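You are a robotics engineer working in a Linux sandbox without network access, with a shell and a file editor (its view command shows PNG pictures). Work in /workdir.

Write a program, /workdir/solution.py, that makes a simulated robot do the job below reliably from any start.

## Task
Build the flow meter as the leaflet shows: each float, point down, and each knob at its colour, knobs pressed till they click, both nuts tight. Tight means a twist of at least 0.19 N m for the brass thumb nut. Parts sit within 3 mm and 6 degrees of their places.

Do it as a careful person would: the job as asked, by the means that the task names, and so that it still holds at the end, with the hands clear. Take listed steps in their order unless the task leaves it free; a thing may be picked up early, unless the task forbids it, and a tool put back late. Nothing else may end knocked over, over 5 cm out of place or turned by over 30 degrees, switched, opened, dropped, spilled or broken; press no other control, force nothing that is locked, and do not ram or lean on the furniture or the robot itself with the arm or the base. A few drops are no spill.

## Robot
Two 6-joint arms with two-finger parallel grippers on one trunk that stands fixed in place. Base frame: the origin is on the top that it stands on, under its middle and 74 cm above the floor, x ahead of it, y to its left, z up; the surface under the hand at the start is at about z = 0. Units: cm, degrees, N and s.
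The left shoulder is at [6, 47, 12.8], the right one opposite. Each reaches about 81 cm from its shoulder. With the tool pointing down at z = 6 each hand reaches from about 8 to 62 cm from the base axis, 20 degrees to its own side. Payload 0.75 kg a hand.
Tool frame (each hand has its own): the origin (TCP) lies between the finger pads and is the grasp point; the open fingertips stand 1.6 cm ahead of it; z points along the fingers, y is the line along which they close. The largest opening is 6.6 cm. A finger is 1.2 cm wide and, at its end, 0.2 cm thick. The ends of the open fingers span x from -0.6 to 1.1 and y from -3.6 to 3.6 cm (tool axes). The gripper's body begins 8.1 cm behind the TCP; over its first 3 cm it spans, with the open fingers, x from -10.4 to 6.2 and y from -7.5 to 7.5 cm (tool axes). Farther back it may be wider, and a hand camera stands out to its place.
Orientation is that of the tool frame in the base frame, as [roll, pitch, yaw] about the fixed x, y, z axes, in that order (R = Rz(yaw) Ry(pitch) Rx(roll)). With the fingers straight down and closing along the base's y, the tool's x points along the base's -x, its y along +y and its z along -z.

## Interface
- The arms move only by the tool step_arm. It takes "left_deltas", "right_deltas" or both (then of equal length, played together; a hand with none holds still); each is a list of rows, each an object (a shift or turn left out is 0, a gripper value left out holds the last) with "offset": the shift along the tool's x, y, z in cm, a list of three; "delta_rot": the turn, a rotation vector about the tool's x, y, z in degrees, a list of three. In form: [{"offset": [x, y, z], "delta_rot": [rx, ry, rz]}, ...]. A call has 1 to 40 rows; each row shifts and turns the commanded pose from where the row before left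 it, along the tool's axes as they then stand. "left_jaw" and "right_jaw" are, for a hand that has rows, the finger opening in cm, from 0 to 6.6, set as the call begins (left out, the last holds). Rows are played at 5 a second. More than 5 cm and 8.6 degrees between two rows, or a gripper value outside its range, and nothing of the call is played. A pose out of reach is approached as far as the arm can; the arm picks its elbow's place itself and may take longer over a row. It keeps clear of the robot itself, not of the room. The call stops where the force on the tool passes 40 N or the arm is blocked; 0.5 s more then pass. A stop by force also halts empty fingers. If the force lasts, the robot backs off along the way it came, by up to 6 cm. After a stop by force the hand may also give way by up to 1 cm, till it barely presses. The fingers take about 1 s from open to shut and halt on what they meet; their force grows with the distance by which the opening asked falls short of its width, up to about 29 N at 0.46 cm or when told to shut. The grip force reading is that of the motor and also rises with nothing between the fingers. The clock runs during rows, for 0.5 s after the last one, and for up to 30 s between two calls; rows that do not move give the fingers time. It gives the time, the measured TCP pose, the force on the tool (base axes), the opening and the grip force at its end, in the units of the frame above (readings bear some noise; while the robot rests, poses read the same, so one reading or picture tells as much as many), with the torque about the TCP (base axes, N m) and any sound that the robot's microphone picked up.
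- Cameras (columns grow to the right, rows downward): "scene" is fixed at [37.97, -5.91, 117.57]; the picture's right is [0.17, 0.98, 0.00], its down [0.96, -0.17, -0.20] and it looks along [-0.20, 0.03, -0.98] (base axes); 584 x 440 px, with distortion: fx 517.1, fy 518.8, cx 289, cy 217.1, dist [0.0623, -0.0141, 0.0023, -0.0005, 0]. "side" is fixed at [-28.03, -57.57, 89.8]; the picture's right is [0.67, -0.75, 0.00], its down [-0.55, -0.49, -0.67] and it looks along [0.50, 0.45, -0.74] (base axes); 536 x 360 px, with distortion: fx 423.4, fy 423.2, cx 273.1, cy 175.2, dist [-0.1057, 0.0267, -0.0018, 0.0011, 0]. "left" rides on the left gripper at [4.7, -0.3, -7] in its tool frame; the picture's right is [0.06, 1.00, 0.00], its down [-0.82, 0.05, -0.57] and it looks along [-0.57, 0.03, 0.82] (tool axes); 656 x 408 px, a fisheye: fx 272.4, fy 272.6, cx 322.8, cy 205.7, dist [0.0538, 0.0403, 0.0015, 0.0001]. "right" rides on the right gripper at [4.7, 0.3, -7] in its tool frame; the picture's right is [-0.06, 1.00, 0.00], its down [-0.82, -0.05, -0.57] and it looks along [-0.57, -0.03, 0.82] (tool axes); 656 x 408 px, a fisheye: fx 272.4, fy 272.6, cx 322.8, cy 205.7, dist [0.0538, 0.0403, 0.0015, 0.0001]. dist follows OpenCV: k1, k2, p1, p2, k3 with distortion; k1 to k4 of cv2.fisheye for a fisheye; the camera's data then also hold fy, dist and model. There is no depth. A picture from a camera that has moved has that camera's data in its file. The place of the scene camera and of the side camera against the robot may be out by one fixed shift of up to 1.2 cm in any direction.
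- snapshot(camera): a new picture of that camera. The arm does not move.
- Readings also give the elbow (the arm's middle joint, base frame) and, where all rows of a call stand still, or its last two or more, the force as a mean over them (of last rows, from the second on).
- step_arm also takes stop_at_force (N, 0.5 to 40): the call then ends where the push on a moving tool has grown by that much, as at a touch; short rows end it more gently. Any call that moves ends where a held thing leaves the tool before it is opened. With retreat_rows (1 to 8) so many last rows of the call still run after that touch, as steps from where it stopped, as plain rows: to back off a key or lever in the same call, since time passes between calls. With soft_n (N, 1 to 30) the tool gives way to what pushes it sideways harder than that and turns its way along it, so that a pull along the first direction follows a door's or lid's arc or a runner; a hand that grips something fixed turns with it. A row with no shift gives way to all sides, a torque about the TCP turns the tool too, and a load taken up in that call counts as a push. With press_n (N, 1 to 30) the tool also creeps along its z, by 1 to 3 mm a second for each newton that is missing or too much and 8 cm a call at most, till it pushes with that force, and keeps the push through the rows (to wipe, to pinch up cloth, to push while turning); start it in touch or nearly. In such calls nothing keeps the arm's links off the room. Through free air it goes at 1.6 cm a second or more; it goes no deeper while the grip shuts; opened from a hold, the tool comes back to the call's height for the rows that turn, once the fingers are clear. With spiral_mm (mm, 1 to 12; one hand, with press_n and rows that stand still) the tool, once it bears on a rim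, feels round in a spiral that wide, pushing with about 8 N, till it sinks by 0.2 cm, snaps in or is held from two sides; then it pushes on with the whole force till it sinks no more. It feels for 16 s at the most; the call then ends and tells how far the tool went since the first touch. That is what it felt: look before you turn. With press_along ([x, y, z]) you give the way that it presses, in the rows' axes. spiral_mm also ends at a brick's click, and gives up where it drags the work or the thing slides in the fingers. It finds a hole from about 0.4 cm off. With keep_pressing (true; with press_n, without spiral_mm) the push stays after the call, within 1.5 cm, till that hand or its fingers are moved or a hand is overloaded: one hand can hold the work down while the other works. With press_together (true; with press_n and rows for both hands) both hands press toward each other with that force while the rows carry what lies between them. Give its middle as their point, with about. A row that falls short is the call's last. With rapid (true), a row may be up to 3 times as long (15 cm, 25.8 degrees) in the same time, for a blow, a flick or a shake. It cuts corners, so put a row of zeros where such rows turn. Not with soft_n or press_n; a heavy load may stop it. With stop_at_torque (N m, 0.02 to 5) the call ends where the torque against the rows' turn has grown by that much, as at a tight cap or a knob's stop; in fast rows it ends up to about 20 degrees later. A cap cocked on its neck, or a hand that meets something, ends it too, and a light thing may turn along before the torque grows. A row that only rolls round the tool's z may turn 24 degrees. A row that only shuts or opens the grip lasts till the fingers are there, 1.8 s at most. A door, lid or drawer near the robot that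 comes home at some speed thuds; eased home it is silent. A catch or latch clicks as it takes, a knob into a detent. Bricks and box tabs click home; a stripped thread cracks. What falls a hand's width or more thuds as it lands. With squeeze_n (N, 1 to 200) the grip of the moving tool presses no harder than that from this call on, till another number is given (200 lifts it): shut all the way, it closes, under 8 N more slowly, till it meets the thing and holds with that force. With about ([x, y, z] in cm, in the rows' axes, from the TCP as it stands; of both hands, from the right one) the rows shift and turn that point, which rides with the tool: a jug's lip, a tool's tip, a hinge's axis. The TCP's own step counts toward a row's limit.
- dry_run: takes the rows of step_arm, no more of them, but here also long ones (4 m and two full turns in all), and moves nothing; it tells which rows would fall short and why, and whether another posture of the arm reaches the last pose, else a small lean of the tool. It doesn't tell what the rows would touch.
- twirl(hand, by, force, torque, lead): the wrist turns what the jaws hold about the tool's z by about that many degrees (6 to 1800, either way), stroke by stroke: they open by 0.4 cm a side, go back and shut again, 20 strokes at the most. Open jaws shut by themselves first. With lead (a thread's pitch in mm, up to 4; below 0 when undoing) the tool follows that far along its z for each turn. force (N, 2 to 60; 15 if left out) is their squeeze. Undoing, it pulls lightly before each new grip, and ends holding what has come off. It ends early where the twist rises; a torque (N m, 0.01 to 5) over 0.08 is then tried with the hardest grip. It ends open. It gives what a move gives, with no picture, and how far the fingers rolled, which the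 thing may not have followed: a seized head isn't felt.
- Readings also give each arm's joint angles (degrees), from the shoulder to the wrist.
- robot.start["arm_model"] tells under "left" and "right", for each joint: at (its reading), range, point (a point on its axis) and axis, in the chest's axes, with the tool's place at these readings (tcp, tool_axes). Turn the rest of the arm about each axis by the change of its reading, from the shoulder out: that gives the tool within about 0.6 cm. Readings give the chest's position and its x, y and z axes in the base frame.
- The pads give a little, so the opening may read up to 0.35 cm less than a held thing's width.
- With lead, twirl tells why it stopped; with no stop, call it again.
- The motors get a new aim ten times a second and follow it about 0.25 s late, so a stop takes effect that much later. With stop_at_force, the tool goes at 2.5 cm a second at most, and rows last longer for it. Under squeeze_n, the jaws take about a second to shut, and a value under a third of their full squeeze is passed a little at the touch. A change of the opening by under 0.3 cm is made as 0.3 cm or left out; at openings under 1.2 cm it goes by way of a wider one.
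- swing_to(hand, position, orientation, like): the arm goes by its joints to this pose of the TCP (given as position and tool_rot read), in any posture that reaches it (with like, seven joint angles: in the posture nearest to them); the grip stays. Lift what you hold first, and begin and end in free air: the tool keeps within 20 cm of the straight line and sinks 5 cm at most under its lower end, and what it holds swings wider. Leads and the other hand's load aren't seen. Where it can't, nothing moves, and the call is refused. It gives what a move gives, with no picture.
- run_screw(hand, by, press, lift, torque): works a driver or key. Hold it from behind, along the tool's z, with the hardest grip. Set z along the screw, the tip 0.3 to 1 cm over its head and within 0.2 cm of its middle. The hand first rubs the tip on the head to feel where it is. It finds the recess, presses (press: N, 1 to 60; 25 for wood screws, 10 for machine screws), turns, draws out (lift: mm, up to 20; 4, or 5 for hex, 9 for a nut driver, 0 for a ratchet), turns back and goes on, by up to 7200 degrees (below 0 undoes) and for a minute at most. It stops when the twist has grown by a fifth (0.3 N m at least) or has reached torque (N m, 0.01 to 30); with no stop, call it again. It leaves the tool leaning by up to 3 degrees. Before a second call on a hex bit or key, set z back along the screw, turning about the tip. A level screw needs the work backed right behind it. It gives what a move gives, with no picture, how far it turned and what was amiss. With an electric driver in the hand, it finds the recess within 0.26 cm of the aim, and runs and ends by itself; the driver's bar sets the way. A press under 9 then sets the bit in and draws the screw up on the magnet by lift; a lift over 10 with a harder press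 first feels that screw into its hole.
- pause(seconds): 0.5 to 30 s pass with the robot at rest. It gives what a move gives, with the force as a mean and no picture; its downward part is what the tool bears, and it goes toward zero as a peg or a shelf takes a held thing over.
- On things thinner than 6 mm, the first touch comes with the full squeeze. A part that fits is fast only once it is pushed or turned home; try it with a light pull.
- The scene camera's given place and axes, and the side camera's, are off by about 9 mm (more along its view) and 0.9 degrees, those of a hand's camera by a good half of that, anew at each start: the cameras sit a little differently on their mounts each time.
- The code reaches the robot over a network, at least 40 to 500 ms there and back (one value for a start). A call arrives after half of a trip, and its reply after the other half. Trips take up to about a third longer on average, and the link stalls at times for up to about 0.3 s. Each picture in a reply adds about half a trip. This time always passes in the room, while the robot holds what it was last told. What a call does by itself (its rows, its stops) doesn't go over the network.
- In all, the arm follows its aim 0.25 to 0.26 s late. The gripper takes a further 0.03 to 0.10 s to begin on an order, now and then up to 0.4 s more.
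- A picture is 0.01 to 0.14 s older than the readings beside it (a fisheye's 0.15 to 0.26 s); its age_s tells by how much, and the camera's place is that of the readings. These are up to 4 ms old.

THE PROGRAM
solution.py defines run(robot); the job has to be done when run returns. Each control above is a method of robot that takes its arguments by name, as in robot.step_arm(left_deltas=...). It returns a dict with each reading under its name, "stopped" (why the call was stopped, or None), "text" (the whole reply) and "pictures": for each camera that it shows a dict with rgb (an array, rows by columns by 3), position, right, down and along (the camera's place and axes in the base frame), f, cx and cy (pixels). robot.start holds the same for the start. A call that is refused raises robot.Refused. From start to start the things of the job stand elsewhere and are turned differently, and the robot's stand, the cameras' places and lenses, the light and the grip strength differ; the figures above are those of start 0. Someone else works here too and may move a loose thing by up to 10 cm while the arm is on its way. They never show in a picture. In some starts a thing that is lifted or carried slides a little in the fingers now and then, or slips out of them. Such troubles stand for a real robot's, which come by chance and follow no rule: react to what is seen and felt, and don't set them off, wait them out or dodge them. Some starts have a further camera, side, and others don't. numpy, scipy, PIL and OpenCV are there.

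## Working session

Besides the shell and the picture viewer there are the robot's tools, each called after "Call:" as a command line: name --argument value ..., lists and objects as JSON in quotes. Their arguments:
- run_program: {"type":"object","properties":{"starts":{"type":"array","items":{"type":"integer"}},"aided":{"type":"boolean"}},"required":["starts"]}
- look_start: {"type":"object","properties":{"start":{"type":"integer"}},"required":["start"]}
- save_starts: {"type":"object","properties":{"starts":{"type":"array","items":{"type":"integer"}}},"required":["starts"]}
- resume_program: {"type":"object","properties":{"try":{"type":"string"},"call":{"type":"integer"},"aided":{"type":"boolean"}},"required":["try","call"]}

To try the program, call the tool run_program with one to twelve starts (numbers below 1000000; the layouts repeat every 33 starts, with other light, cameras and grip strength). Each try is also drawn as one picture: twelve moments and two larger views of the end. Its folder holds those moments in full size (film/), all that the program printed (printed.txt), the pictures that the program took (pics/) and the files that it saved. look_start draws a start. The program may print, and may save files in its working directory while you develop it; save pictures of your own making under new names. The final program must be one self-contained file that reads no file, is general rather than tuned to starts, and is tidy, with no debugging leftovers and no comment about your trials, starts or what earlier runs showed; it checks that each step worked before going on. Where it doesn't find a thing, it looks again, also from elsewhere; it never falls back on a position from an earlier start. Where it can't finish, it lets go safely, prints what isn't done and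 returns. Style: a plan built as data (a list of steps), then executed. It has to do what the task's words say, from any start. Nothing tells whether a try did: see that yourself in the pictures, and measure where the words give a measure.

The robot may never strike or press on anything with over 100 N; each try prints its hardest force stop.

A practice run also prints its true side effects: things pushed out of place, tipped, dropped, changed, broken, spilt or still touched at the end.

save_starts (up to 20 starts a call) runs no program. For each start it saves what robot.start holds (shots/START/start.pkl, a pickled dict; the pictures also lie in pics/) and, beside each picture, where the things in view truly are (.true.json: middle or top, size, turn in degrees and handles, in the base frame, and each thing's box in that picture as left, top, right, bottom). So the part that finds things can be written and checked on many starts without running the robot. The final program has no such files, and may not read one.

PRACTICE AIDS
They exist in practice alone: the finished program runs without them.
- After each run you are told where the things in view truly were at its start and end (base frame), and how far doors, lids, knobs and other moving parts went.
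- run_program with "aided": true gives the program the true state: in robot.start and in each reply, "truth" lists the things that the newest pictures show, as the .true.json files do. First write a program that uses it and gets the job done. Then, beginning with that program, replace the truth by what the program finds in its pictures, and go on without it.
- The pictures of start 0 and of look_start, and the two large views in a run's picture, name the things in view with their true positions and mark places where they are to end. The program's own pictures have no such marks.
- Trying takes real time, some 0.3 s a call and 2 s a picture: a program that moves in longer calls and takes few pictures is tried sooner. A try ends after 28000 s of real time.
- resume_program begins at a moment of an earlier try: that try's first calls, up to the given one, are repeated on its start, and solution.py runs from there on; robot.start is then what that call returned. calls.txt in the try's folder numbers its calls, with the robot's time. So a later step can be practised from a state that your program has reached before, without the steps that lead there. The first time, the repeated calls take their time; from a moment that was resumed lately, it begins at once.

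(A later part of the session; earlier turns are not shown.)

```bash
cd /workdir && cat src/80_skills.py src/90_plan.py src/95_run.py
```

```text
# ---------------------------------------------------------------- seeing parts from the hand

@dataclass
class Load:
    """A held part, its pose in the tool's frame, and the opening at which it is held."""
    part: Thing
    pose: np.ndarray
    width: float


def rack_of(bench, part):
    return next(rack for rack in bench.things if any(shape is part.shape for shape, _ in RACKED.get(rack.shape, ())))


def locate(bench, view, part, shift, least):
    """A resting part's pose as one picture shows it. One that stands in a rack is located by the rack."""
    hiders = solids_of(bench.standing(part))
    if part.state == "racked":
        rack = rack_of(bench, part)
        found = fit(rack.shape, rack.pose, [view], play_of((shift, shift, 0.05), (0.1, 0.1, 1)), solids_of(bench.standing(rack)), 300)
        log(f"  rack {found.support:.2f}/{found.count:.0f} {twist_of(inverse(rack.pose) @ found.pose)}")
        if found.support > 0.55:
            guess = found.pose @ inverse(rack.pose) @ part.pose
            found = fit(part.shape, guess, [view], play_of((0.05, 0.05, 0.03), 1), hiders)
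            log(f"  {part.shape.name} {found.support:.2f}/{found.count:.0f} {twist_of(inverse(part.pose) @ found.pose)}")
            return found.pose if found.count else guess
    found = fit(part.shape, part.pose, [view], resting_play(part.shape, part.pose, shift, 3), hiders, 300)
    log(f"  {part.shape.name} {found.support:.2f}/{found.count:.0f} {twist_of(inverse(part.pose) @ found.pose)}", part, found.pose)
    if found.support < least:
        raise Lost(f"the {part.shape.name} is not where it was")
    return found.pose if found.support > 0.4 else part.pose


def centred(shape, grip):
    """A part's pose in the tool's frame once the pads have set it straight between them."""
    across = unit(Y - grip[:3, 2] * grip[1, 2]) if shape.is_round else grip[:3, 0] * np.sign(grip[1, 0])
    straight = pose(PAD, turn(np.cross(across, Y), np.degrees(1))) @ pose(-PAD) @ grip
    return shifted(straight, -straight[1, 3] * Y)


def sight_load(bench, view, arm):
    """Corrects the held part's pose in the tool's frame; it may have slid down or swung between the pads."""
    load, hiders = arm.load, solids_of(bench.standing())
    feel_load(arm)
    down = unit(-view.tool[2, :3] * [1, 0, 1])
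    plumb = pose(PAD, np.array([np.cross(Y, down), Y, down]).T)
    shape = replace(STOPPER, paint=ANY) if load.part.shape is STOPPER else load.part.shape  # dark in the hand's shadow

    def fitted(slid, across, along, swing, tries):
        grip = shifted(load.pose, slid * down)
        spread = play_of((across, 0.04, along), (0.3, swing, 0.3), inverse(grip) @ plumb)
        return fit(shape, view.tool @ grip, [view], spread, hiders, tries)

    if shape is PLATE:  # seen edge on, it shows neither slide nor swing
        near = far = fitted(0, 0, 0, 0, 100)
    else:
        near = fitted(0, 0.08, 0.06, 1.5, 300)
        far = max((fitted(slid, 0.08, 0.25, 3, 600) for slid in (-0.5, 0, 0.5, 1, 1.5)), key=lambda f: f.score)
    for found in (near, far):
        log(f"  load {found.support:.2f}/{found.count:.0f} {twist_of(inverse(view.tool @ plumb) @ found.pose @ inverse(load.pose) @ plumb)} w {arm.opening}", load.part, found.pose)
    found = far if far.score > near.score + 0.1 else near
    if found.support > 0.45:
        load.pose = inverse(view.tool) @ found.pose


def has_slipped(arm):
    return arm.opening < 0.3 * arm.load.width


def feel_load(arm):
    if has_slipped(arm):
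        raise Lost(f"the {arm.load.part.shape.name} has slipped out of the fingers")


def sight_meter_again(bench, view, arm):
    """The correction that takes the meter to where this picture shows it."""
    others = [*bench.standing(bench.meter), Thing(arm.load.part.shape, arm.pose @ arm.load.pose)]
    found = fit(METER, bench.meter.pose, [view], play_of(0.12 if view.arm is arm else 0.25, 0.3), solids_of(others), 300)
    log(f"  meter {found.support:.2f}/{found.count:.0f} {twist_of(inverse(bench.meter.pose) @ found.pose)}")
    return found.pose @ inverse(bench.meter.pose) if found.support > 0.5 else pose()


# ---------------------------------------------------------------- picking and placing

TIP = np.array([0.2, 0, FINGERTIP])


def raised(arm, tool, height):
    """Joint angles for a tool pose lifted by a height."""
    q = arm.joints_for(shifted(tool, height * Z))
    if arm.leeway(q) < 0:
        raise Trouble(f"the {arm.side} arm can't reach")
    return q


def rise(bench, arm, least=1.0):
    """Lifts the hand straight up till it is clear, with what it holds or with the fingers shut."""
    heights = np.arange(least, 16, 0.5)
    q = arm.joints_for(pose(heights[:, None] * Z) @ arm.pose)
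    balls = np.vstack([bench.balls(arm), hand_balls(arm.opening if arm.load else 0)])
    gaps = np.where(arm.leeway(q) > 2, bench.space(arm, balls, added=[CLUTTER]).clearance(q), -9)
    if gaps.max() > -9:
        enough = min(gaps.max() - 0.01, 2.0 if arm.load else 1.0)
        arm.slide(shifted(arm.pose, heights[np.argmax(gaps > enough)] * Z), learn=0)


def pick(bench, move):
    part, arm = move.part, move.arm
    part.pose = move.start
    bench.travel(arm, raised(arm, part.pose @ inverse(move.grip), LIFT), move.opening)
    part.pose = locate(bench, bench.look(arm), part, 0.3, 0.45)
    goal = part.pose @ inverse(move.grip)
    arm.slide(shifted(goal, 1.5 * Z))
    arm.settle(shifted(goal, 1.5 * Z), 0.2)
    arm.slide(goal, step=0.4)
    arm.settle(goal, 0.12)
    part.pose = locate(bench, bench.look(arm), part, 0.15, 0.2)
    arm.grip(0)
    log(f"  grip off {twist_of(inverse(move.grip) @ inverse(arm.pose) @ part.pose)} width {arm.opening} force {arm.reply[arm.side + '_gripper_force']}")
    if arm.opening < 0.12:
        raise Lost(f"the grip missed the {part.shape.name}")
    part.state, arm.load = "held", Load(part, centred(part.shape, inverse(arm.pose) @ part.pose), arm.opening)
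    arm.slide(shifted(arm.pose, LIFT * Z))
    sight_load(bench, bench.look(arm), arm)
    if bench.space(arm, bench.balls(arm)).clearance(arm.joints[None])[0] < 0.3:
        rise(bench, arm)


def height_over(arm, goal):
    """How far the held part is above a pose."""
    return (arm.pose @ arm.load.pose)[2, 3] - goal[2, 3]


def over(arm, goal, height):
    """The tool's pose that holds the part at a height above a pose."""
    return shifted(goal, height * Z) @ inverse(arm.load.pose)


def suited(bench, arm, place):
    """The place, turned as suits the present grip best."""
    part = arm.load.part
    costs = put_costs(bench, arm, part, place, arm.load.pose[None])[0]
    if not np.isfinite(costs).any():
        raise Trouble(f"the {part.shape.name} is held awkwardly")
    return replace(place, pose=alike(part.shape, place.pose)[costs.argmin()])


def line_up(bench, arm, place):
    """Brings the held part down over its place by stages; gives the place as the hand's camera sees it."""
    bench.travel(arm, raised(arm, over(arm, place.pose, 0), place.entry + 2.5))
    for height in (1.0, 0.3):
        view, grip = bench.look(arm), arm.load.pose
        sight_load(bench, view, arm)
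        if norm(twist_of(inverse(grip) @ arm.load.pose) / [0.3, 0.3, 0.3, 4, 4, 4]) > 1:
            return line_up(bench, arm, suited(bench, arm, place))
        goal = (sight_meter_again(bench, view, arm) if place.entry else pose()) @ place.pose
        arm.slide(over(arm, goal, place.entry + height), step=0.4)
    return goal


def enter(bench, arm, goal, entry):
    """Sets the part's foot into or over what takes it."""
    depth = min(entry, 0.75)
    for attempt in range(6):
        arm.settle(over(arm, goal, entry + 0.25), 0.06, arm.load.pose[:3, 3])
        report(arm, goal, "settled")
        arm.slide(over(arm, goal, entry - depth), step=0.3, learn=0)
        if height_over(arm, goal) > entry - 0.55 * depth:
            arm.push(-2.5 * Z, arm.load.pose[:3, 3], 0.15)
        report(arm, goal, "plunged")
        if height_over(arm, goal) > entry - 0.55 * depth and attempt % 3 == 2:
            arm.send([arm.command], press_n=8, spiral_mm=3)
            report(arm, goal, "spiral")
        if height_over(arm, goal) < entry - 0.55 * depth:
            return
        arm.slide(over(arm, goal, entry + 0.8), learn=0)
        sight_load(bench, bench.look(arm), arm)
    raise Trouble(f"the {arm.load.part.shape.name} does not go in")


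def press_home(bench, arm, goal, forces):
    """Takes the part the rest of the way down, and pushes it with these forces (N) in turn."""
    foot = arm.load.pose[:3, 3]
    if height_over(arm, goal) > 0.5:
        arm.slide(over(arm, goal, 0.1), learn=0)
    for force in forces:
        arm.push(-force * Z, foot, 0.2)
        report(arm, goal, f"push {force}")
    arm.push(-1 * Z, foot)
    if abs(height_over(arm, goal)) > 0.45:
        sight_load(bench, bench.look(arm), arm)
    if abs(height_over(arm, goal)) > 0.45:
        raise Trouble(f"the {arm.load.part.shape.name} does not come to rest on its seat")


def let_go(arm, where, state, aside=(0, 0, 0)):
    part = arm.load.part
    feel_load(arm)
    step = arm.joints_for(shifted(arm.pose, aside)) - arm.joints
    arm.play([arm.corrected(arm.command) + step + SLACK * np.clip(step / 0.1, -1, 1)], release_opening(part.shape))
    part.pose, part.state, arm.load = where, state, None


def set_down(bench, arm, place):
    """Stands or lays the held part on the mat."""
    goal = line_up(bench, arm, place)
    arm.settle(over(arm, goal, 0.25), 0.15)
    arm.slide(over(arm, goal, -0.05), step=0.2, learn=0)
    arm.push(-1.5 * Z, arm.load.pose[:3, 3], max(height_over(arm, goal), 0))
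    report(arm, goal, "down")
    let_go(arm, goal, "loose")
    rise(bench, arm)


def insert(bench, arm, step, place):
    goal = line_up(bench, arm, place)
    enter(bench, arm, goal, place.entry)
    if step.finish in ("press", "click"):
        press_home(bench, arm, goal, (5, 12, 16) if step.finish == "press" else (5,))
    report(arm, goal, "release")
    let_go(arm, goal @ inverse(place.pose) @ step.seat_in(bench.meter), "placed", place.aside)
    rise(bench, arm)


def report(arm, seat, what):
    heard = [line for line in arm.reply["text"].splitlines() if line.startswith(("heard", "the ", "stopped"))]
    rel = twist_of(inverse(seat) @ arm.pose @ arm.load.pose)[:5] if arm.load else apply(inverse(seat) @ arm.pose, TIP)
    log(f"  {what} {rel} F {arm.reply[arm.side + '_contact_force']} {arm.opening} {heard or ''}")


# ---------------------------------------------------------------- the backing plate

def post_witness(bench, arm, place):
    """Sends the free hand to where its camera has the plate's back in view; gives that arm."""
    witness, plate = bench.other(arm), Thing(PLATE, place.pose)
    options = postures_facing(witness, plate.middle, np.arange(0, 61, 10.0), [18.0, 21.0, 24.0, 27.0])
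    gaps = [bench.space(witness, hand_balls(WIDE_OPEN), idle=q, added=[plate, CLUTTER]).clearance(options)
            for q in (arm.joints, raised(arm, over(arm, place.pose, 0), 2))]
    options = options[np.min(gaps, 0) > 2.5]
    if not len(options):
        raise Trouble("the free hand can't get a view of the slot")
    rays = (inverse(bench.meter.pose) @ witness.tool_at(options) @ witness.mount)[:, :3, 3] - (SLOT_X, 0, 8)
    merits = np.minimum(np.maximum(unit(rays)[:, 0], -0.5 * unit(rays)[:, 0]), 0.65) - norm(rays, axis=1) / 100
    best = options[np.argmax(merits - np.abs(options[:, 3]) / 500)]
    log(f"  witness {len(options)} {best} ray {rays[np.argmax(merits - np.abs(options[:, 3]) / 500)]}")
    bench.travel(witness, best, WIDE_OPEN)
    return witness


def sight_plate(bench, arm, skew):
    """Corrects the held plate's pose by the other hand's camera, to which the meter seems moved by skew."""
    view = bench.look(bench.other(arm))
    feel_load(arm)
    guess = skew @ arm.pose @ arm.load.pose
    spread = play_of((0.15, 0.15, 0.4), (2.5, 0.4, 0.4), pose(apply(inverse(arm.load.pose), PAD)))
    found = fit(PLATE, guess, [view], spread, solids_of(bench.standing()), 2000)
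    log(f"  plate {found.support:.2f}/{found.count:.0f} {twist_of(inverse(bench.meter.pose) @ found.pose) - twist_of(inverse(bench.meter.pose) @ guess)}", arm.load.part, inverse(skew) @ found.pose)
    if found.support > 0.5:
        arm.load.pose = inverse(skew @ arm.pose) @ found.pose


def plate_corners(bench, arm):
    """The held plate's lower corners in the meter's frame, the right one first."""
    corners = apply(inverse(bench.meter.pose) @ arm.pose @ arm.load.pose, [(0, -7, 0), (0, 7, 0)])
    return corners[np.argsort(corners[:, 1])]


def slot_in(bench, arm, step, place):
    """Sets the slanted plate's low corner into the slot and draws it to the slot's end, so that the rest falls in."""
    back, left = bench.meter.pose[:3, :2].T
    witness = post_witness(bench, arm, place)
    skew = sight_meter_again(bench, bench.look(witness), arm)
    bench.travel(arm, raised(arm, over(arm, place.pose, 0), place.entry + 2.5))
    for miss in (0, 0, 0.15, -0.15, 0.3, -0.3):
        start = shifted(place.pose, miss * back - 0.35 * left)
        sight_plate(bench, arm, skew)
        arm.slide(over(arm, start, place.entry + 0.5), step=0.4)
        sight_plate(bench, arm, skew)
        arm.settle(over(arm, start, place.entry + 0.25), 0.06, arm.load.pose[:3, 3])
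        log(f"  settled {plate_corners(bench, arm).ravel()}")
        for where in (start, shifted(place.pose, 0.25 * left), shifted(place.pose, 0.5 * left)):
            arm.slide(over(arm, where, -0.1), step=0.3, learn=0)
            sight_plate(bench, arm, skew)
            high, low = plate_corners(bench, arm)
            log(f"  slot {high} {low}")
            if low[2] > DECK - 0.35:
                break
            if high[1] > -7.05:
                let_go(arm, step.seat_in(bench.meter), "placed", place.aside)
                return stand_upright(bench, arm)
        arm.slide(shifted(arm.pose, 1.5 * Z), learn=0)
    raise Trouble("the backing plate does not go into its slot")


def stand_upright(bench, arm):
    """Pushes the plate's top forward with the shut fingertips, since it may have come to lean back in its slot."""
    tips, back = apply(inverse(bench.meter.pose) @ arm.pose, TIP), bench.meter.pose[:3, 0]
    level = shifted(arm.pose, (SLOT_X - tips[0]) * back + (PLATE_TOP - 0.55 - tips[2]) * Z)
    arm.slide(shifted(arm.pose, 1.4 * Z), learn=0)
    arm.slide(shifted(level, 1.7 * back + 1.3 * Z), jaw=0)
    arm.settle(shifted(level, 1.7 * back), 0.2, TIP)
    arm.slide(shifted(level, 0.6 * back), step=0.2, learn=0)
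    report(arm, bench.meter.pose, "upright")
    arm.slide(shifted(level, 1.3 * back + 1.3 * Z), learn=0)
    rise(bench, arm)


# ---------------------------------------------------------------- pressing knobs and tightening nuts

def hand_over(bench, part, height, opening, leans):
    """The arm, and its joint angles, that best put the fingertips at a height on a placed part's axis."""
    grips = pose(FINGERTIP * Z) @ inverse(pose(height * Z, downward(0, leans)))
    costs = np.array([hold_costs(bench, arm, part, Place(part.pose), grips, opening, 2.5) for arm in bench.arms])
    if not np.isfinite(costs).any():
        raise Trouble(f"no hand can get at the {part.shape.name}")
    k, g, s = np.unravel_index(costs.argmin(), costs.shape)
    bench.park(bench.other(bench.arms[k]))
    return bench.arms[k], alike(part.shape, part.pose)[s] @ inverse(grips[g])


def click(bench, knob):
    """Presses a knob with the shut fingertips till it is heard to click."""
    arm, tool = hand_over(bench, knob, knob.shape.height + 0.6, 0, np.arange(-45, 46, 7.5))
    tool = shifted(tool, apply(tool, FINGERTIP * Z) - apply(tool, TIP))
    bench.travel(arm, raised(arm, tool, 1.2), 0)
    arm.settle(tool, 0.15, TIP)
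    arm.sounds.clear()
    for force in (6, 16, 22, 26, 30, 34, 38, 42):
        arm.push(-force * Z, TIP, 0.5 if force < 10 else 0)
        report(arm, knob.pose, f"press {force}")
        if arm.sounds:
            break
    rise(bench, arm)
    if not arm.sounds:
        raise Trouble(f"the {knob.shape.name} does not click")


STROKE = 140  # to either side of the wrist's middle
PITCH = 0.1
BEARING_TWIST, TIGHT_TWIST, AIMED_TWIST = 0.08, 0.19, 0.24  # N m


def tighten(bench, nut):
    """Runs a nut down its rod in strokes of the wrist, and goes on in small steps once it bears."""
    arm, tool = hand_over(bench, nut, 0.75, pick_opening(NUT), [0])
    tool = arm.tool_at(arm.joints_for(tool) * (1 - ROLL) - STROKE * ROLL)
    bench.travel(arm, raised(arm, tool, 2.5), pick_opening(NUT))
    seen = sight_nut(bench, arm, nut)
    tool[:2, 3] = seen[:2]
    arm.slide(tool, step=0.4)
    free_turn = 360 * (seen[2] - nut.pose[2, 3] - 0.13) / PITCH
    frictions, twists, bearing_grips = [0.09] * 3, [0.0] * 3, 0
    for _ in range(16):
        arm.settle(tool, 0.08)
        arm.grip(0)
        small_steps = 0
        if free_turn > 2 * STROKE:
            frictions.append(arm.roll(2 * STROKE))
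            free_turn -= 2 * STROKE
        while arm.joints[5] < STROKE - 5 and small_steps < 10 and sorted(twists)[-3] < AIMED_TWIST:
            bearing = max(twists[-4:]) > BEARING_TWIST
            small_steps += bearing
            twists.append(arm.roll(min(5 if bearing else 35, STROKE - arm.joints[5])) - np.median(frictions))
        arm.grip(pick_opening(NUT))
        log(f"  stroke {arm.joints[5]:.0f} {frictions[3:]} {np.round(twists[-14:], 2)} {apply(inverse(nut.pose) @ arm.pose, FINGERTIP * Z)}")
        bearing_grips += small_steps > 6
        if sorted(twists)[-3] >= AIMED_TWIST or bearing_grips == 5:
            break
        arm.roll(-STROKE - arm.joints[5])
    rise(bench, arm, 2.0)
    if sight_nut(bench, arm, nut)[2] > nut.pose[2, 3] + 0.2 or sorted(twists)[-3] < TIGHT_TWIST:
        raise Trouble("a nut does not come tight")


def sight_nut(bench, arm, nut):
    guess = shifted(nut.pose, 0.3 * Z)
    found = fit(NUT, guess, [bench.look(arm)], play_of((0.12, 0.12, 0.35), 0.5), solids_of(bench.standing(nut)), 600)
    log(f"  nut {found.support:.2f}/{found.count:.0f} {found.pose[:3, 3] - nut.pose[:3, 3]}", nut, found.pose)
    if found.support < 0.4:
        nut.state = "loose"
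        raise Lost("a nut is not on its rod")
    return found.pose[:3, 3]


# ---------------------------------------------------------------- the plan

@dataclass
class Step:
    """A part and its seat in the meter's frame.

    The part first meets the meter at entry above its seat. If fall is given,
    it is let go that much above the seat, turned by slant, while the hand
    steps back by aside.
    """
    shape: Shape
    seat: tuple
    entry: float
    finish: str = "press"
    fall: float = 0.0
    slant: tuple = (0, 0, 0)
    aside: float = 0.0

    @property
    def proud(self):
        """How far above its seat the part may stand till it is pressed or screwed home."""
        return 0.6 if self.finish in ("click", "tighten") else 0.0

    def seat_in(self, meter):
        return meter.pose @ pose(self.seat)

    def is_seated(self, part, meter):
        off = part.middle - apply(self.seat_in(meter), self.shape.middle)
        upright = tilt_of(part.pose) < (5 if self.shape.is_round else 3)
        return upright and norm(off[:2]) < 0.35 and off[2] < 0.35 + self.proud

    def place(self, meter):
        release = meter.pose @ pose(np.add(self.seat, self.fall * Z), turn(np.array(self.slant)))
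        return Place(release, self.entry - self.fall, self.aside * meter.pose[:3, 0])


TUBE_FOOT = DECK - 1.5
TUBE_TOP = TUBE_FOOT + TUBE.height
BAR_FOOT = DECK + SLEEVE.height - 0.1
NUT_FOOT = BAR_FOOT + BAR.height

PLAN = (
    [Step(KNOBS[colour], (KNOB_X, y, DECK - 0.6), 1.1, "click") for colour, y in COLOUR_Y.items()]
    + [Step(SLEEVE, (0, y, DECK - 0.05), ROD_TOP - DECK + 0.05) for y in (ROD_Y, -ROD_Y)]
    + [Step(TUBE, (0, y, TUBE_FOOT), 1.5) for y in COLOUR_Y.values()]
    + [Step(FLOATS[colour], (0, y, TUBE_FOOT), TUBE.height, "drop", fall=8.0) for colour, y in COLOUR_Y.items()]
    + [Step(STOPPER, (0, y, TUBE_TOP - 0.88), 0.88) for y in COLOUR_Y.values()]
    + [Step(PLATE, (SLOT_X, 0, PLATE_TOP - PLATE.height), 1.6, "drop", fall=0.8, slant=(-4, 1.5, 0), aside=0.25)]
    + [Step(BAR, (0, 0, BAR_FOOT), ROD_TOP - BAR_FOOT)]
    + [Step(NUT, (0, y, NUT_FOOT), ROD_TOP - NUT_FOOT, "tighten", fall=0.6) for y in (ROD_Y, -ROD_Y)])


# ---------------------------------------------------------------- carrying out the plan

ATTEMPTS = 9


def fetch(bench, shape, place, whim):
    """Takes a part into a hand that can bring it to its place; gives that arm."""
    for _ in range(4):
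        parts = [part for part in bench.things if part.shape is shape and part.state in ("loose", "racked")]
        if not parts:
            raise Lost(f"no {shape.name} is to be seen")
        in_the_way = [part for part in parts if norm((part.pose - place.pose)[:2, 3]) < 1.5]
        move = choose_move(bench, in_the_way or parts, place, whim)
        log(f"{shape.name} {move.arm.side} cost {move.cost:.1f} final {move.is_final} lean {180 - tilt_of(move.start @ inverse(move.grip)):.0f} {180 - tilt_of(move.place.pose @ inverse(move.grip)):.0f} at {move.part.middle} opening {move.opening:.1f}")
        pick(bench, move)
        if move.is_final:
            return move.arm
        set_down(bench, move.arm, move.place)
    raise Trouble(f"no good grip on the {shape.name} is found")


def looks_at(bench, arm, part):
    """Pictures of a placed part, one at a time: from where the hand is, then from the meter's front or back."""
    yield bench.look(bench.other(arm) if part.shape is PLATE else arm)
    postures = postures_round(bench, arm, part.middle, 8)
    for q in sorted(postures, key=lambda q: -abs((inverse(bench.meter.pose) @ arm.tool_at(q) @ arm.mount)[0, 3] - SLOT_X))[:3]:
        bench.travel(arm, q)
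        yield bench.look(arm)


def check_seat(bench, arm, step, part):
    hiders = solids_of([thing for thing in bench.standing(part) if thing.shape is not TUBE])
    spread = play_of((0.1, 0.1, 0.3), 1.5) if part.shape.is_round else play_of((0.1, 0.25, 0.3), (2.5, 1.5, 1))
    best = UNSEEN
    for view in looks_at(bench, arm, part):
        found = fit(part.shape, part.pose, [view], spread, hiders, 600)
        log(f"  seat {found.support:.2f}/{found.count:.0f} {twist_of(inverse(part.pose) @ found.pose)}", part, found.pose)
        if found.support > 0.42 and found.count > 6:
            if step.is_seated(Thing(part.shape, found.pose), bench.meter):
                return
            best = max(best, found, key=lambda f: f.score)
    if best.count:
        part.pose, part.state = best.pose, "loose"
        raise Trouble(f"the {part.shape.name} does not sit in its place")
    part.state = "missing"
    raise Lost(f"the {part.shape.name} is not to be seen in its place")


def clear_hands(bench):
    """Lifts both hands clear after a mishap; tells whether one has lost what it held."""
    dropped = False
    for arm in bench.arms:
        arm.rest()
        if arm.load and has_slipped(arm):
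            arm.load.part.state, arm.load, dropped = "missing", None, True
        if not arm.load and 0.12 < arm.opening and arm.jaw == 0:
            arm.grip(arm.opening + 1)
        rise(bench, arm, 0.5)
    return dropped


def put_aside(bench, arm):
    """Sets what the hand holds down on the mat."""
    part = arm.load.part
    for stop in stops_for(bench, part, False) + stops_for(bench, part, True):
        if np.isfinite(put_costs(bench, arm, part, stop, arm.load.pose[None])).any():
            return set_down(bench, arm, suited(bench, arm, stop))
    raise Trouble(f"there is no room to put the {part.shape.name} down")


def recover(bench, step, mishap, attempt):
    """Gets ready for another attempt at a step; gives its part if that has found its seat by itself."""
    if clear_hands(bench) or isinstance(mishap, Lost):
        look_again(bench, attempt, [(step.shape, step.seat_in(bench.meter))])
        for part in bench.things:
            if part.shape is step.shape and part.state == "loose" and step.is_seated(part, bench.meter):
                part.pose, part.state = step.seat_in(bench.meter), "placed"
                return part
    for arm in bench.arms:
        if arm.load and step.shape is not PLATE:
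            costs = put_costs(bench, arm, arm.load.part, step.place(bench.meter), arm.load.pose[None])
            if attempt % 3 == 0 or costs.min() > 4 * EASY:
                put_aside(bench, arm)
    return None


def carry_out(bench, step):
    place, part, mishap = step.place(bench.meter), None, None
    for attempt in range(ATTEMPTS):
        try:
            if mishap:
                part = recover(bench, step, mishap, attempt) or part
            if part is None or part.state != "placed":
                arm = next((arm for arm in bench.arms if arm.load), None) or fetch(bench, step.shape, place, 2 * attempt)
                part = arm.load.part
                (slot_in if step.shape is PLATE else insert)(bench, arm, step, suited(bench, arm, place))
                check_seat(bench, arm, step, part)
            if step.finish == "click":
                click(bench, part)
            if step.finish == "tighten":
                tighten(bench, part)
            return
        except (Trouble, bench.robot.Refused) as trouble:
            print(f"{step.shape.name}: {trouble}")
            log(f"TROUBLE {step.shape.name}: {trouble}")
            mishap = trouble
    raise Trouble(mishap)


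def get_to_know(bench):
    for attempt in range(3):
        try:
            return explore(bench, attempt)
        except (Trouble, bench.robot.Refused) as trouble:
            print(f"survey: {trouble}")
    raise Trouble("the table could not be surveyed")


def withdraw(bench):
    """Leaves both hands empty and out of the way."""
    for arm in bench.arms:
        try:
            if arm.load:
                clear_hands(bench)
            if arm.load:
                put_aside(bench, arm)
            rise(bench, arm, 0.5)
            bench.park(arm)
        except (Trouble, bench.robot.Refused) as trouble:
            print(f"withdrawing: {trouble}")


def run(robot):
    bench, left = Bench(robot), list(PLAN)
    try:
        get_to_know(bench)
        while left:
            carry_out(bench, left[0])
            left.pop(0)
    except Trouble as trouble:
        print(f"Stopped, because {trouble}. Not done: {', '.join(step.shape.name for step in left)}.")
    withdraw(bench)
```

```bash
cd /workdir && cat src/10_geometry.py src/20_arm.py src/25_view.py src/30_space.py
```

```text
"""Builds the flow meter of the leaflet with two arms and their hand cameras.

Lengths are in cm and angles in degrees. A pose is a 4 x 4 matrix in the base
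frame. Every part has its origin in the middle of its foot and its z up.
"""
import copy
import itertools
from dataclasses import dataclass, field, replace
from functools import cached_property

import cv2
import numpy as np
from scipy import ndimage
from scipy.sparse.csgraph import dijkstra
from scipy.spatial.transform import Rotation


class Trouble(Exception):
    """A step did not go as it should; the message tells how."""


class Lost(Trouble):
    """A thing is not where it was thought to be."""


# ---------------------------------------------------------------- geometry

X, Y, Z = np.eye(3)
norm = np.linalg.norm


def unit(v):
    return v / (norm(v, axis=-1, keepdims=True) + 1e-12)


def turn(axis, degrees=1.0):
    """Rotation matrices about an axis, or of a rotation vector."""
    v = np.radians(np.asarray(degrees, float)[..., None] * axis)
    return Rotation.from_rotvec(v.reshape(-1, 3)).as_matrix().reshape(v.shape[:-1] + (3, 3))


def turn_of(R):
    """The rotation vectors of rotation matrices."""
    return np.degrees(Rotation.from_matrix(R.reshape(-1, 3, 3)).as_rotvec()).reshape(R.shape[:-1])


def pose(place=(0, 0, 0), R=np.eye(3)):
    place = np.asarray(place, float)
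    M = np.zeros(np.broadcast_shapes(place.shape[:-1], R.shape[:-2]) + (4, 4))
    M[..., :3, :3], M[..., :3, 3], M[..., 3, 3] = R, place, 1
    return M


def inverse(M):
    R = np.swapaxes(M[..., :3, :3], -1, -2)
    return pose(-(R @ M[..., :3, 3:])[..., 0], R)


def apply(M, points):
    """Points (n x 3, or one) carried by one pose or by a stack of poses."""
    points = np.asarray(points, float)
    if points.ndim == 1:
        return M[..., :3, :3] @ points + M[..., :3, 3]
    return points @ np.swapaxes(M[..., :3, :3], -1, -2) + M[..., None, :3, 3]


def twist(six):
    """The pose of a shift and a rotation vector."""
    six = np.asarray(six, float)
    return pose(six[..., :3], turn(six[..., 3:]))


def twist_of(M):
    return np.concatenate([M[..., :3, 3], turn_of(M[..., :3, :3])], -1)


def flat(x, y, z, yaw=0.0):
    """The pose of something that stands upright."""
    return pose((x, y, z), turn(Z, yaw))


def yaw_of(M):
    return np.degrees(np.arctan2(M[..., 1, 0], M[..., 0, 0]))


def tilt_of(M):
    return np.degrees(np.arccos(np.clip(M[..., 2, 2], -1, 1)))


def shifted(M, by):
    return pose(by) @ M


def between(A, B, parts):
    """Poses on the straight way from A to B, at these parts of it."""
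    parts = np.asarray(parts, float)
    R = A[:3, :3] @ turn(turn_of(A[:3, :3].T @ B[:3, :3]), parts)
    return pose(A[:3, 3] + parts[:, None] * (B[:3, 3] - A[:3, 3]), R)


def downward(yaw, lean=0.0):
    """Tool axes with the fingers down, leaning toward the yaw's direction by lean."""
    return turn(Z, yaw) @ turn(Y, 180 - np.asarray(lean, float))


def grid(*axes):
    """All combinations of the values, as one array for each axis."""
    return [a.ravel() for a in np.meshgrid(*axes, indexing="ij")]


def log(text, *more):
    print(text)


# ---------------------------------------------------------------- the arms

UPPER_ARM, FOREARM, HAND = np.array([6.0, 0.0, 30.0]), 30.0, 20.0
JOINT_LOW = np.array([-165, -95, 22, -110, 14, -170.0])
JOINT_HIGH = np.array([165, 66, 165, 110, 122, 170.0])
SLACK = np.array([0.2, 0.5, 0.3, 0.12, 0.17, 0.22])  # how far friction holds each joint behind its aim
STIFFNESS = np.array([43, 265, 227, 10.4, 37, 10.4])  # N m for each radian
ROLL = np.eye(6)[5]
WIDE_OPEN = 6.6


class Arm:
    """One arm with its gripper and camera.

    The joints' readings are off by constant offsets, and the shoulder is not
    quite where it is said to be; the calibration finds both. joints and pose
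    are the corrected ones, and so are all goals.
    """

    def __init__(self, robot, side):
        self.robot, self.side = robot, side
        start = robot.start
        self.shoulder = np.add(start["arm_model"][side]["point"][1], start["chest position"])
        self.outward = np.sign(self.shoulder[1])
        self.offsets, self.misplaced, self.sag = np.zeros(6), pose(), np.zeros(6)
        self.sounds = []
        self.read(start)
        self.given_mount = inverse(self.reading) @ camera_pose(start["pictures"][side])
        self.mount, self.seen_mount = self.given_mount, None
        self.command = self.reading
        self.jaw = self.opening
        self.load = None

    def links(self, q):
        """The elbow's and the wrist's places and the tool's pose at these joint angles."""
        q = np.moveaxis(np.asarray(q, float), -1, 0)
        upper = turn(Z, q[0]) @ turn(Y, q[1])
        fore = upper @ turn(Y, q[2] - 90)
        tool = fore @ turn(X, q[3]) @ turn(Y, q[4]) @ turn(X, q[5]) @ turn(Y, 90)
        elbow = self.shoulder + upper @ UPPER_ARM
        wrist = elbow + FOREARM * fore[..., 0]
        tool = pose(wrist + HAND * tool[..., 2], tool)
        return apply(self.misplaced, elbow), apply(self.misplaced, wrist), self.misplaced @ tool

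    def tool_at(self, q):
        return self.links(q)[2]

    def joints_for(self, tool, spare=0.05):
        """Joint angles, elbow up, for tool poses; NaN where the arm has not this much length to spare."""
        tool = inverse(self.misplaced) @ tool
        x, y, z = np.moveaxis(tool[..., :3, 3] - HAND * tool[..., :3, 2] - self.shoulder, -1, 0)
        far, upper = np.sqrt(x * x + y * y + z * z), norm(UPPER_ARM)
        short = far > upper + FOREARM - spare
        at_shoulder = np.arccos(np.clip((upper**2 + far**2 - FOREARM**2) / (2 * upper * far), -1, 1))
        at_elbow = np.arccos(np.clip((upper**2 + FOREARM**2 - far**2) / (2 * upper * FOREARM), -1, 1))
        crank = np.arctan2(UPPER_ARM[0], UPPER_ARM[2])
        a, b, c = np.degrees([np.arctan2(y, x), np.arctan2(np.hypot(x, y), z) - at_shoulder - crank,
                              np.pi - at_elbow + crank])
        M = np.swapaxes(turn(Z, a) @ turn(Y, b + c - 90), -1, -2) @ tool[..., :3, :3] @ turn(Y, -90)
        d, e, f = np.degrees([np.arctan2(M[..., 1, 0], -M[..., 2, 0]), np.arccos(np.clip(M[..., 0, 0], -1, 1)),
                              np.arctan2(M[..., 0, 1], M[..., 0, 2])])
        return np.where(short[..., None], np.nan, np.stack([a, b, c, d, e, f], -1))

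    def leeway(self, q):
        """How far joint angles are from the nearest end of their range; below 0 out of reach."""
        return np.nan_to_num(np.minimum(q - JOINT_LOW, JOINT_HIGH - q).min(-1), nan=-99)

    def read(self, reply):
        side = self.side
        R = Rotation.from_euler("xyz", reply[side + "_tool_rot"], degrees=True).as_matrix()
        self.reading = pose(reply[side + "_position"], R)
        self.opening = reply[side + "_grip_width"]
        self.reply = reply
        self.sounds += [line for line in reply["text"].splitlines() if line.startswith("heard")]

    def corrected(self, reading):
        """The true joint angles at a pose as the robot reads it."""
        return self.joints_for(self.misplaced @ reading, -np.inf) + self.offsets

    def as_read(self, q):
        return inverse(self.misplaced) @ self.tool_at(np.asarray(q) - self.offsets)

    @property
    def joints(self):
        return self.corrected(self.reading)

    @property
    def pose(self):
        return self.tool_at(self.joints)

    def divide(self, path, step, angle, eased=False):
        """The path from its first set of joint angles on, in legs of at most this step and angle."""
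        legs = []
        for a, b in zip(path, path[1:]):
            poses = self.tool_at(np.linspace(a, b, 7))
            moves = 6 * twist_of(inverse(poses[:-1]) @ poses[1:])
            count = max(norm(moves[:, :3], axis=1).max() / step, norm(moves[:, 3:], axis=1).max() / angle,
                        np.abs(b - a).max() / angle)
            parts = np.linspace(0, 1, int(1.5 * count + 3 if eased else count + 2))[1:, None]
            legs += list(a + (b - a) * (parts**2 * (3 - 2 * parts) if eased else parts))
        return np.array(legs)

    def rows(self, poses):
        """Rows that lead through these poses, to two decimals as the robot takes them, and the pose at their end."""
        rows, here = [], self.command
        for goal in poses:
            step = np.round(twist_of(inverse(here) @ goal), 2)
            rows.append({"offset": step[:3].tolist(), "delta_rot": step[3:].tolist()})
            here = here @ twist(step)
        return {self.side + "_deltas": rows}, here

    def can_reach(self, path):
        """Whether the robot itself finds that the arm can take these joint angles in turn."""
        return "fall short" not in self.robot.dry_run(**self.rows(self.as_read(path))[0])["text"]

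    def send(self, goals, jaw=None, **options):
        """Plays a row for each pose, given as the robot reads it. Only a call with options may end early."""
        settings = dict(options)
        if jaw is not None:
            self.jaw = settings[self.side + "_jaw"] = float(np.clip(jaw, 0, WIDE_OPEN))
        for first in range(0, len(goals), 40):
            rows, end = self.rows(goals[first:first + 40])
            self.read(self.robot.step_arm(**rows, **settings))
            why = self.reply["stopped"] or ("out of reach" if "out of reach" in self.reply["text"] else None)
            self.command = self.reading if why else end
            if why and not options:
                raise Trouble(f"the {self.side} arm stopped: {why}")

    def play(self, aims, jaw=None, **options):
        """Aims at each set of joint angles in turn."""
        self.send(self.as_read(self.divide([self.corrected(self.command), *aims], 4.5, 8.0)), jaw, **options)

    def roll(self, by):
        """Turns the wrist alone; gives the twist (N m) that is read against a clockwise turn."""
        self.send(self.command @ pose(R=turn(Z, np.linspace(0, by, int(abs(by) / 20) + 2)[1:])))
        return self.reply[self.side + "_wrist_torque"][2]

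    def follow(self, path, jaw=None, eased=False, learn=0.7):
        """Moves through joint angles, aiming beyond them by what each joint sags and sticks."""
        path = self.divide([self.joints, *path], 3.5, 6.5, eased)
        heading = np.clip(np.diff(path, axis=0, prepend=[self.joints]) / 0.05, -1, 1)
        self.play(path + self.sag + SLACK * heading, jaw)
        self.sag = np.clip(self.sag + learn * np.abs(heading[-1]) * (path[-1] - self.joints), -2, 2)

    def slide(self, goal, step=0.8, **options):
        """Moves the tool on a straight line to a pose."""
        count = int(norm(goal[:3, 3] - self.pose[:3, 3]) / step) + 1
        path = self.joints_for(between(self.pose, goal, np.linspace(0, 1, count + 1)[1:]))
        if not np.isfinite(path).all():
            raise Trouble(f"the {self.side} arm is too short")
        self.follow(path, **options)

    def settle(self, goal, tolerance, point=(0, 0, 1), tries=8):
        """Brings a point of the tool level with and over its place at the goal.

        Each try backs off a little and comes down again, so that friction
        holds every joint from the side from which it goes on.
        """
        q, lower = self.joints_for(np.array([goal, shifted(goal, -0.5 * Z)]))
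        if not np.isfinite(q).all():
            raise Trouble(f"the {self.side} arm is too short")
        down = np.where(lower - q < -0.01, -1, 1)
        back = q - down * [0.3, 0.6, 0.7, 0.4, 0.5, 0.4]
        sag, heights = self.sag, []
        for count in range(tries):
            miss = apply(self.pose, point) - apply(goal, point)
            heights.append(miss[2])
            if norm(miss * [1, 1, 0.5]) < tolerance * (1 + 0.1 * count):
                return
            if count > 2 and min(heights[-3:]) > 0.28:
                self.sag = sag
                raise Trouble(f"something is in the {self.side} hand's way")
            self.follow([back, q - 0.2 * down, q], learn=0.6)

    def push(self, force, point, sink=0.0):
        """Aims each joint beyond its angle by as much as makes a point of the tool bear with a force (N)."""
        q = self.joints
        levers = (apply(self.tool_at(q + 0.01 * np.eye(6)), point) - apply(self.pose, point)) / np.radians(0.01)
        beyond = np.degrees(0.01 * levers @ force / STIFFNESS)
        lower = np.nan_to_num(self.joints_for(shifted(self.pose, -sink * Z)) - q)
        beyond += lower + SLACK * np.clip((beyond + lower) / 0.2, -1, 1)
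        self.play(np.linspace(self.corrected(self.command), q + self.sag + beyond, 4)[1:])

    def grip(self, jaw):
        self.send([self.command], jaw)

    def rest(self, seconds=0.5):
        self.read(self.robot.pause(seconds=seconds))


def camera_pose(picture):
    axes = np.array([picture["right"], picture["down"], picture["along"]], float).T
    return pose(picture["position"], Rotation.from_matrix(axes).as_matrix())


# ---------------------------------------------------------------- pictures

class View:
    """One picture, with the arm that carried the camera, if any."""

    def __init__(self, picture, arm=None):
        self.lens, self.arm = picture, arm
        self.rgb = picture["rgb"]
        self.given, self.known = camera_pose(picture), (None, None)
        if arm:
            self.read_joints, self.opening = arm.joints - arm.offsets, arm.opening

    @cached_property
    def grain(self):
        """The covariance of the colours' slope from pixel to pixel where the picture is plain."""
        image = cv2.blur(cv2.GaussianBlur(self.rgb.astype(np.float32), (0, 0), 0.65), (1, 3))
        slopes = np.gradient(image, axis=1)[::3, ::3][self.rgb[::3, ::3, 1] > 60]
        size = norm(slopes, axis=1)
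        return np.cov(slopes[size < 2.5 * np.median(size)].T)

    @cached_property
    def blurred(self):
        return cv2.GaussianBlur(self.rgb, (0, 0), 1.0)

    @property
    def tool(self):
        if self.known[0] is not self.arm.offsets:
            self.known = self.arm.offsets, self.arm.tool_at(self.read_joints + self.arm.offsets)
        return self.known[1]

    @property
    def camera(self):
        return self.tool @ self.arm.mount if self.arm else self.given

    def pixels(self, points):
        """Where points, given in the camera's frame, lie in the picture."""
        x, y, z = np.moveaxis(points, -1, 0)
        k = [float(value) for value in self.lens["dist"]]
        if self.lens["model"] == "fisheye":
            r = np.hypot(x, y) + 1e-9
            t = np.minimum(np.arctan2(r, z), 1.7)
            scale = t * (1 + t * t * (k[0] + t * t * (k[1] + t * t * (k[2] + t * t * k[3])))) / r
            a, b = x * scale, y * scale
        else:
            x, y = np.clip(x / np.maximum(z, 1e-3), -1.2, 1.2), np.clip(y / np.maximum(z, 1e-3), -1.2, 1.2)
            r2 = x * x + y * y
            scale = np.polyval([k[4], k[1], k[0], 1], r2)
            a = x * scale + 2 * k[2] * x * y + k[3] * (r2 + 2 * x * x)
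            b = y * scale + 2 * k[3] * x * y + k[2] * (r2 + 2 * y * y)
        return np.stack([self.lens["f"] * a + self.lens["cx"], self.lens["fy"] * b + self.lens["cy"]], -1)

    def project(self, points):
        return self.pixels(apply(inverse(self.camera), points))

    def within(self, uv, border=4):
        """Whether pixels lie in the picture and, for a fisheye, in its lit circle."""
        height, width = self.rgb.shape[:2]
        u, v = np.moveaxis(uv, -1, 0)
        inside = (u > border) & (u < width - 1 - border) & (v > border) & (v < height - 1 - border)
        if self.lens["model"] == "fisheye":
            inside &= np.hypot(u - self.lens["cx"], v - self.lens["cy"]) < 1.12 * self.lens["f"]
        return inside

    def behind_fingers(self, points, margin):
        """Whether the arm's own fingers hide points given in the camera's frame."""
        far = norm(points, axis=-1, keepdims=True)
        steps = np.minimum(np.arange(2.0, 13.0, 0.2), far - 0.15)
        x, y, z = np.moveaxis(apply(self.arm.mount, (points / far)[..., None, :] * steps[..., None]), -1, 0)
        low, high, inner, outer = finger_section(z)
        y = np.abs(y) - self.opening / 2
        return ((z < FINGERTIP + margin) & (x > low - margin) & (x < high + margin)
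                & (y > inner - margin) & (y < outer + margin)).any(-1)


def nearest_views(views, point, count):
    """The views that show a point largest and most centrally."""
    def drawback(view):
        ray = apply(inverse(view.camera), point)
        blocked = not view.within(view.pixels(ray), 12) or view.behind_fingers(ray[None], 0.1)[0]
        return norm(ray) * (2 - unit(ray)[2]) + 100 * blocked

    return sorted(views, key=drawback)[:count]


def sample(image, uv, how=cv2.INTER_LINEAR):
    """The image's values at pixels of any shape."""
    rows = uv.astype(np.float32).reshape(-1, uv.shape[-2], 2)
    values = cv2.remap(image, rows, None, how, borderMode=cv2.BORDER_REPLICATE)
    return values.reshape(uv.shape[:-1] + image.shape[2:])


# ---------------------------------------------------------------- free space

def block(x0, x1, y0, y1, z0, z1, corner=0.0):
    """A solid as its middle, its half sizes and the radius of its upright corners."""
    return [(x0 + x1) / 2, (y0 + y1) / 2, (z0 + z1) / 2, (x1 - x0) / 2, (y1 - y0) / 2, (z1 - z0) / 2, corner]


def post(x, y, radius, z0, z1):
    return block(x - radius, x + radius, y - radius, y + radius, z0, z1, radius)


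class Solids:
    """Solids at their poses, given as pairs of a pose and a list of solids."""

    def __init__(self, groups):
        listed = [(where, solid) for where, solids in groups for solid in solids]
        sizes = np.array([solid for _, solid in listed], np.float32).reshape(-1, 7)
        frames = np.array([where for where, _ in listed]).reshape(-1, 4, 4) @ pose(sizes[:, :3])
        self.into, self.half, self.corner = inverse(frames).astype(np.float32), sizes[:, 3:6], sizes[:, 6]
        extent = (np.abs(frames[:, :3, :3]) @ self.half[..., None])[..., 0]
        self.low, self.high = frames[:, :3, 3] - extent, frames[:, :3, 3] + extent

    def distance(self, points, limit):
        """From each point to the nearest solid: below 0 inside one, and the limit at most."""
        P = np.ascontiguousarray(points.reshape(-1, 3).T, np.float32)
        nearest = np.full(P.shape[1], limit, np.float32)
        near = ((self.low - limit < P.max(1)) & (self.high + limit > P.min(1))).all(1)
        for k in np.flatnonzero(near):
            x, y, z = np.abs(self.into[k, :3, :3] @ P + self.into[k, :3, 3:]) - self.half[k, :, None]
            side = outside(x + self.corner[k], y + self.corner[k]) - self.corner[k]
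            np.minimum(nearest, outside(side, z), out=nearest)
        return nearest.reshape(points.shape[:-1])


def outside(a, b):
    return np.sqrt(np.maximum(a, 0)**2 + np.maximum(b, 0)**2) + np.minimum(np.maximum(a, b), 0)


FINGERTIP = 1.6


def finger_section(z):
    """A finger at this z of the tool: its ends in x, and how far its two faces lie outside the opening."""
    back = FINGERTIP - z
    return (np.maximum(-0.12 - 0.365 * back, -2.7), np.minimum(0.86 + 0.21 * back, 2.4),
            0.1 * back, np.minimum(0.23 + 0.41 * back, 2.9))


def finger_balls():
    balls = []
    for z in (1.47, 1.2, 0.85, 0.4, -0.15, -0.8, -1.6, -2.6, -3.8, -5.2, -6.8):
        low, high, inner, outer = finger_section(z)
        low, radius = min(low, -0.6), (outer - inner) / 2
        count = int(np.clip(np.ceil((high - low) / radius / 2), 2, 5))
        balls += [(x, inner + radius, z, radius) for x in np.linspace(low + radius, high - radius, count)]
    return np.array(balls)


FINGER_BALLS = finger_balls()
BODY_BALLS = np.array(
    [(x, y, -9.9, 2.0) for x in (-2.3, 0.8) for y in (-6, -3, 0, 3, 6)]
    + [(4.7, y, -8.4, 2.0) for y in (-0.8, 0.8)]
    + [(x, y, z, 2.4) for x, z in ((-5.5, -12.5), (-8.8, -11.3), (-9.0, -14)) for y in (-1.2, 1.2)]
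    + [(0, 0, z, 3.8) for z in (-13.5, -17, -20.5)])

COARSE_HAND = np.array([(0, 0, -2, 4.5), (0, -4, -9, 4.5), (0, 4, -9, 4.5), (-7, 0, -12, 4.5), (0, 0, -17, 4.5)])


def hand_balls(opening):
    """Balls (x, y, z, radius) in the tool's frame that fill the gripper."""
    finger = FINGER_BALLS + [0, opening / 2, 0, 0]
    return np.vstack([finger, finger * [1, -1, 1, 1], BODY_BALLS])


def filling(shape, where):
    """Balls that fill a thing at this pose."""
    balls = []
    for solid in np.array(shape.solids):
        radius = max(solid[3:6].min(), min(solid[3:5].min(), 1.2), 0.5)
        spans = np.maximum(solid[3:6] - 0.7 * radius, 0) * (solid[3:6] > 1.01 * radius)
        steps = grid(*(np.linspace(-span, span, int(np.ceil(1.1 * span / max(radius, 0.9))) + 1) for span in spans))
        balls += [(*apply(where, solid[:3] + step), radius) for step in zip(*steps)]
    return np.array(balls)


def arm_balls(arm, q, balls):
    """The middles and radii of the tool's balls, and of some along the arm, at these joint angles."""
    elbow, wrist, tool = arm.links(q)
    along = np.array([0.0, 0.2, 0.4, 0.6, 0.8])[:, None]
    forearm = elbow[..., None, :] + along * (wrist - elbow)[..., None, :]
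    middles = np.concatenate([apply(tool, balls[:, :3]), forearm], -2)
    return middles, np.append(balls[:, 3], [5.0, 4.5, 4.0, 3.5, 3.5])


class Space:
    """The room that one arm has among solids, with these balls riding on its tool."""

    WEIGHTS = np.array([1.0, 1.0, 0.7, 0.4, 0.45, 0.25])

    def __init__(self, arm, solids, balls):
        self.arm, self.solids, self.balls = arm, solids, balls

    def clearance(self, q):
        """The smallest gap at each set of joint angles, up to 3 cm; far below 0 out of reach."""
        q = np.asarray(q)
        gaps = np.full(q.shape[:-1], -9.0)
        valid = np.isfinite(q).all(-1)
        if valid.any():
            middles, radii = arm_balls(self.arm, q[valid], self.balls)
            gaps[valid] = np.minimum((self.solids.distance(middles, 8.0) - radii).min(-1), 3.0)
        return gaps

    def route(self, start, goal, margin=1.8):
        """Joint angles that lead from start to goal with this gap, or with less near ends that have less."""
        ends, end_gaps = self.arm.tool_at([start, goal])[:, :3, 3], self.clearance([start, goal])

        def surplus(q):
            away = norm(self.arm.tool_at(q)[:, None, :3, 3] - ends, axis=-1)
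            return self.clearance(q) - np.minimum((end_gaps - 0.2 + 0.15 * away).min(-1), margin)

        def passable(a, b):
            return surplus(np.linspace(a, b, int(norm((b - a) * self.WEIGHTS) / 1.0) + 2)).min() >= 0

        if passable(start, goal):
            return [goal]
        chance = np.random.default_rng(0)
        level = self.arm.tool_at(np.linspace(start, goal, 5))
        raised = self.arm.joints_for(np.vstack([shifted(level, rise * Z) for rise in (2, 4, 7, 10, 14)]))
        for spread, count in ((0, 0), (8, 300), (16, 300), (30, 500)):
            along = np.clip(chance.uniform(-0.2, 1.2, (count, 1)), 0, 1)
            nodes = np.vstack([raised, start + along * (goal - start) + chance.normal(0, spread, (count, 6))])
            nodes = nodes[self.arm.leeway(nodes) > 0]
            nodes = np.vstack([start, goal, nodes[surplus(nodes) > 0.3][:110]])
            lengths = norm((nodes[:, None] - nodes) * self.WEIGHTS, axis=-1) + 3
            free = set()
            for _ in range(250):
                came_from = dijkstra(lengths, indices=1, return_predecessors=True)[1]
                if came_from[0] < 0:
                    break
                way = [0]
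                while way[-1] != 1:
                    way.append(came_from[way[-1]])
                for a, b in zip(way, way[1:]):
                    if (a, b) not in free and not passable(nodes[a], nodes[b]):
                        lengths[a, b] = lengths[b, a] = 0
                        break
                    free.add((a, b))
                else:
                    return list(nodes[way[1:]])
        raise Trouble(f"the {self.arm.side} arm finds no free way")
```

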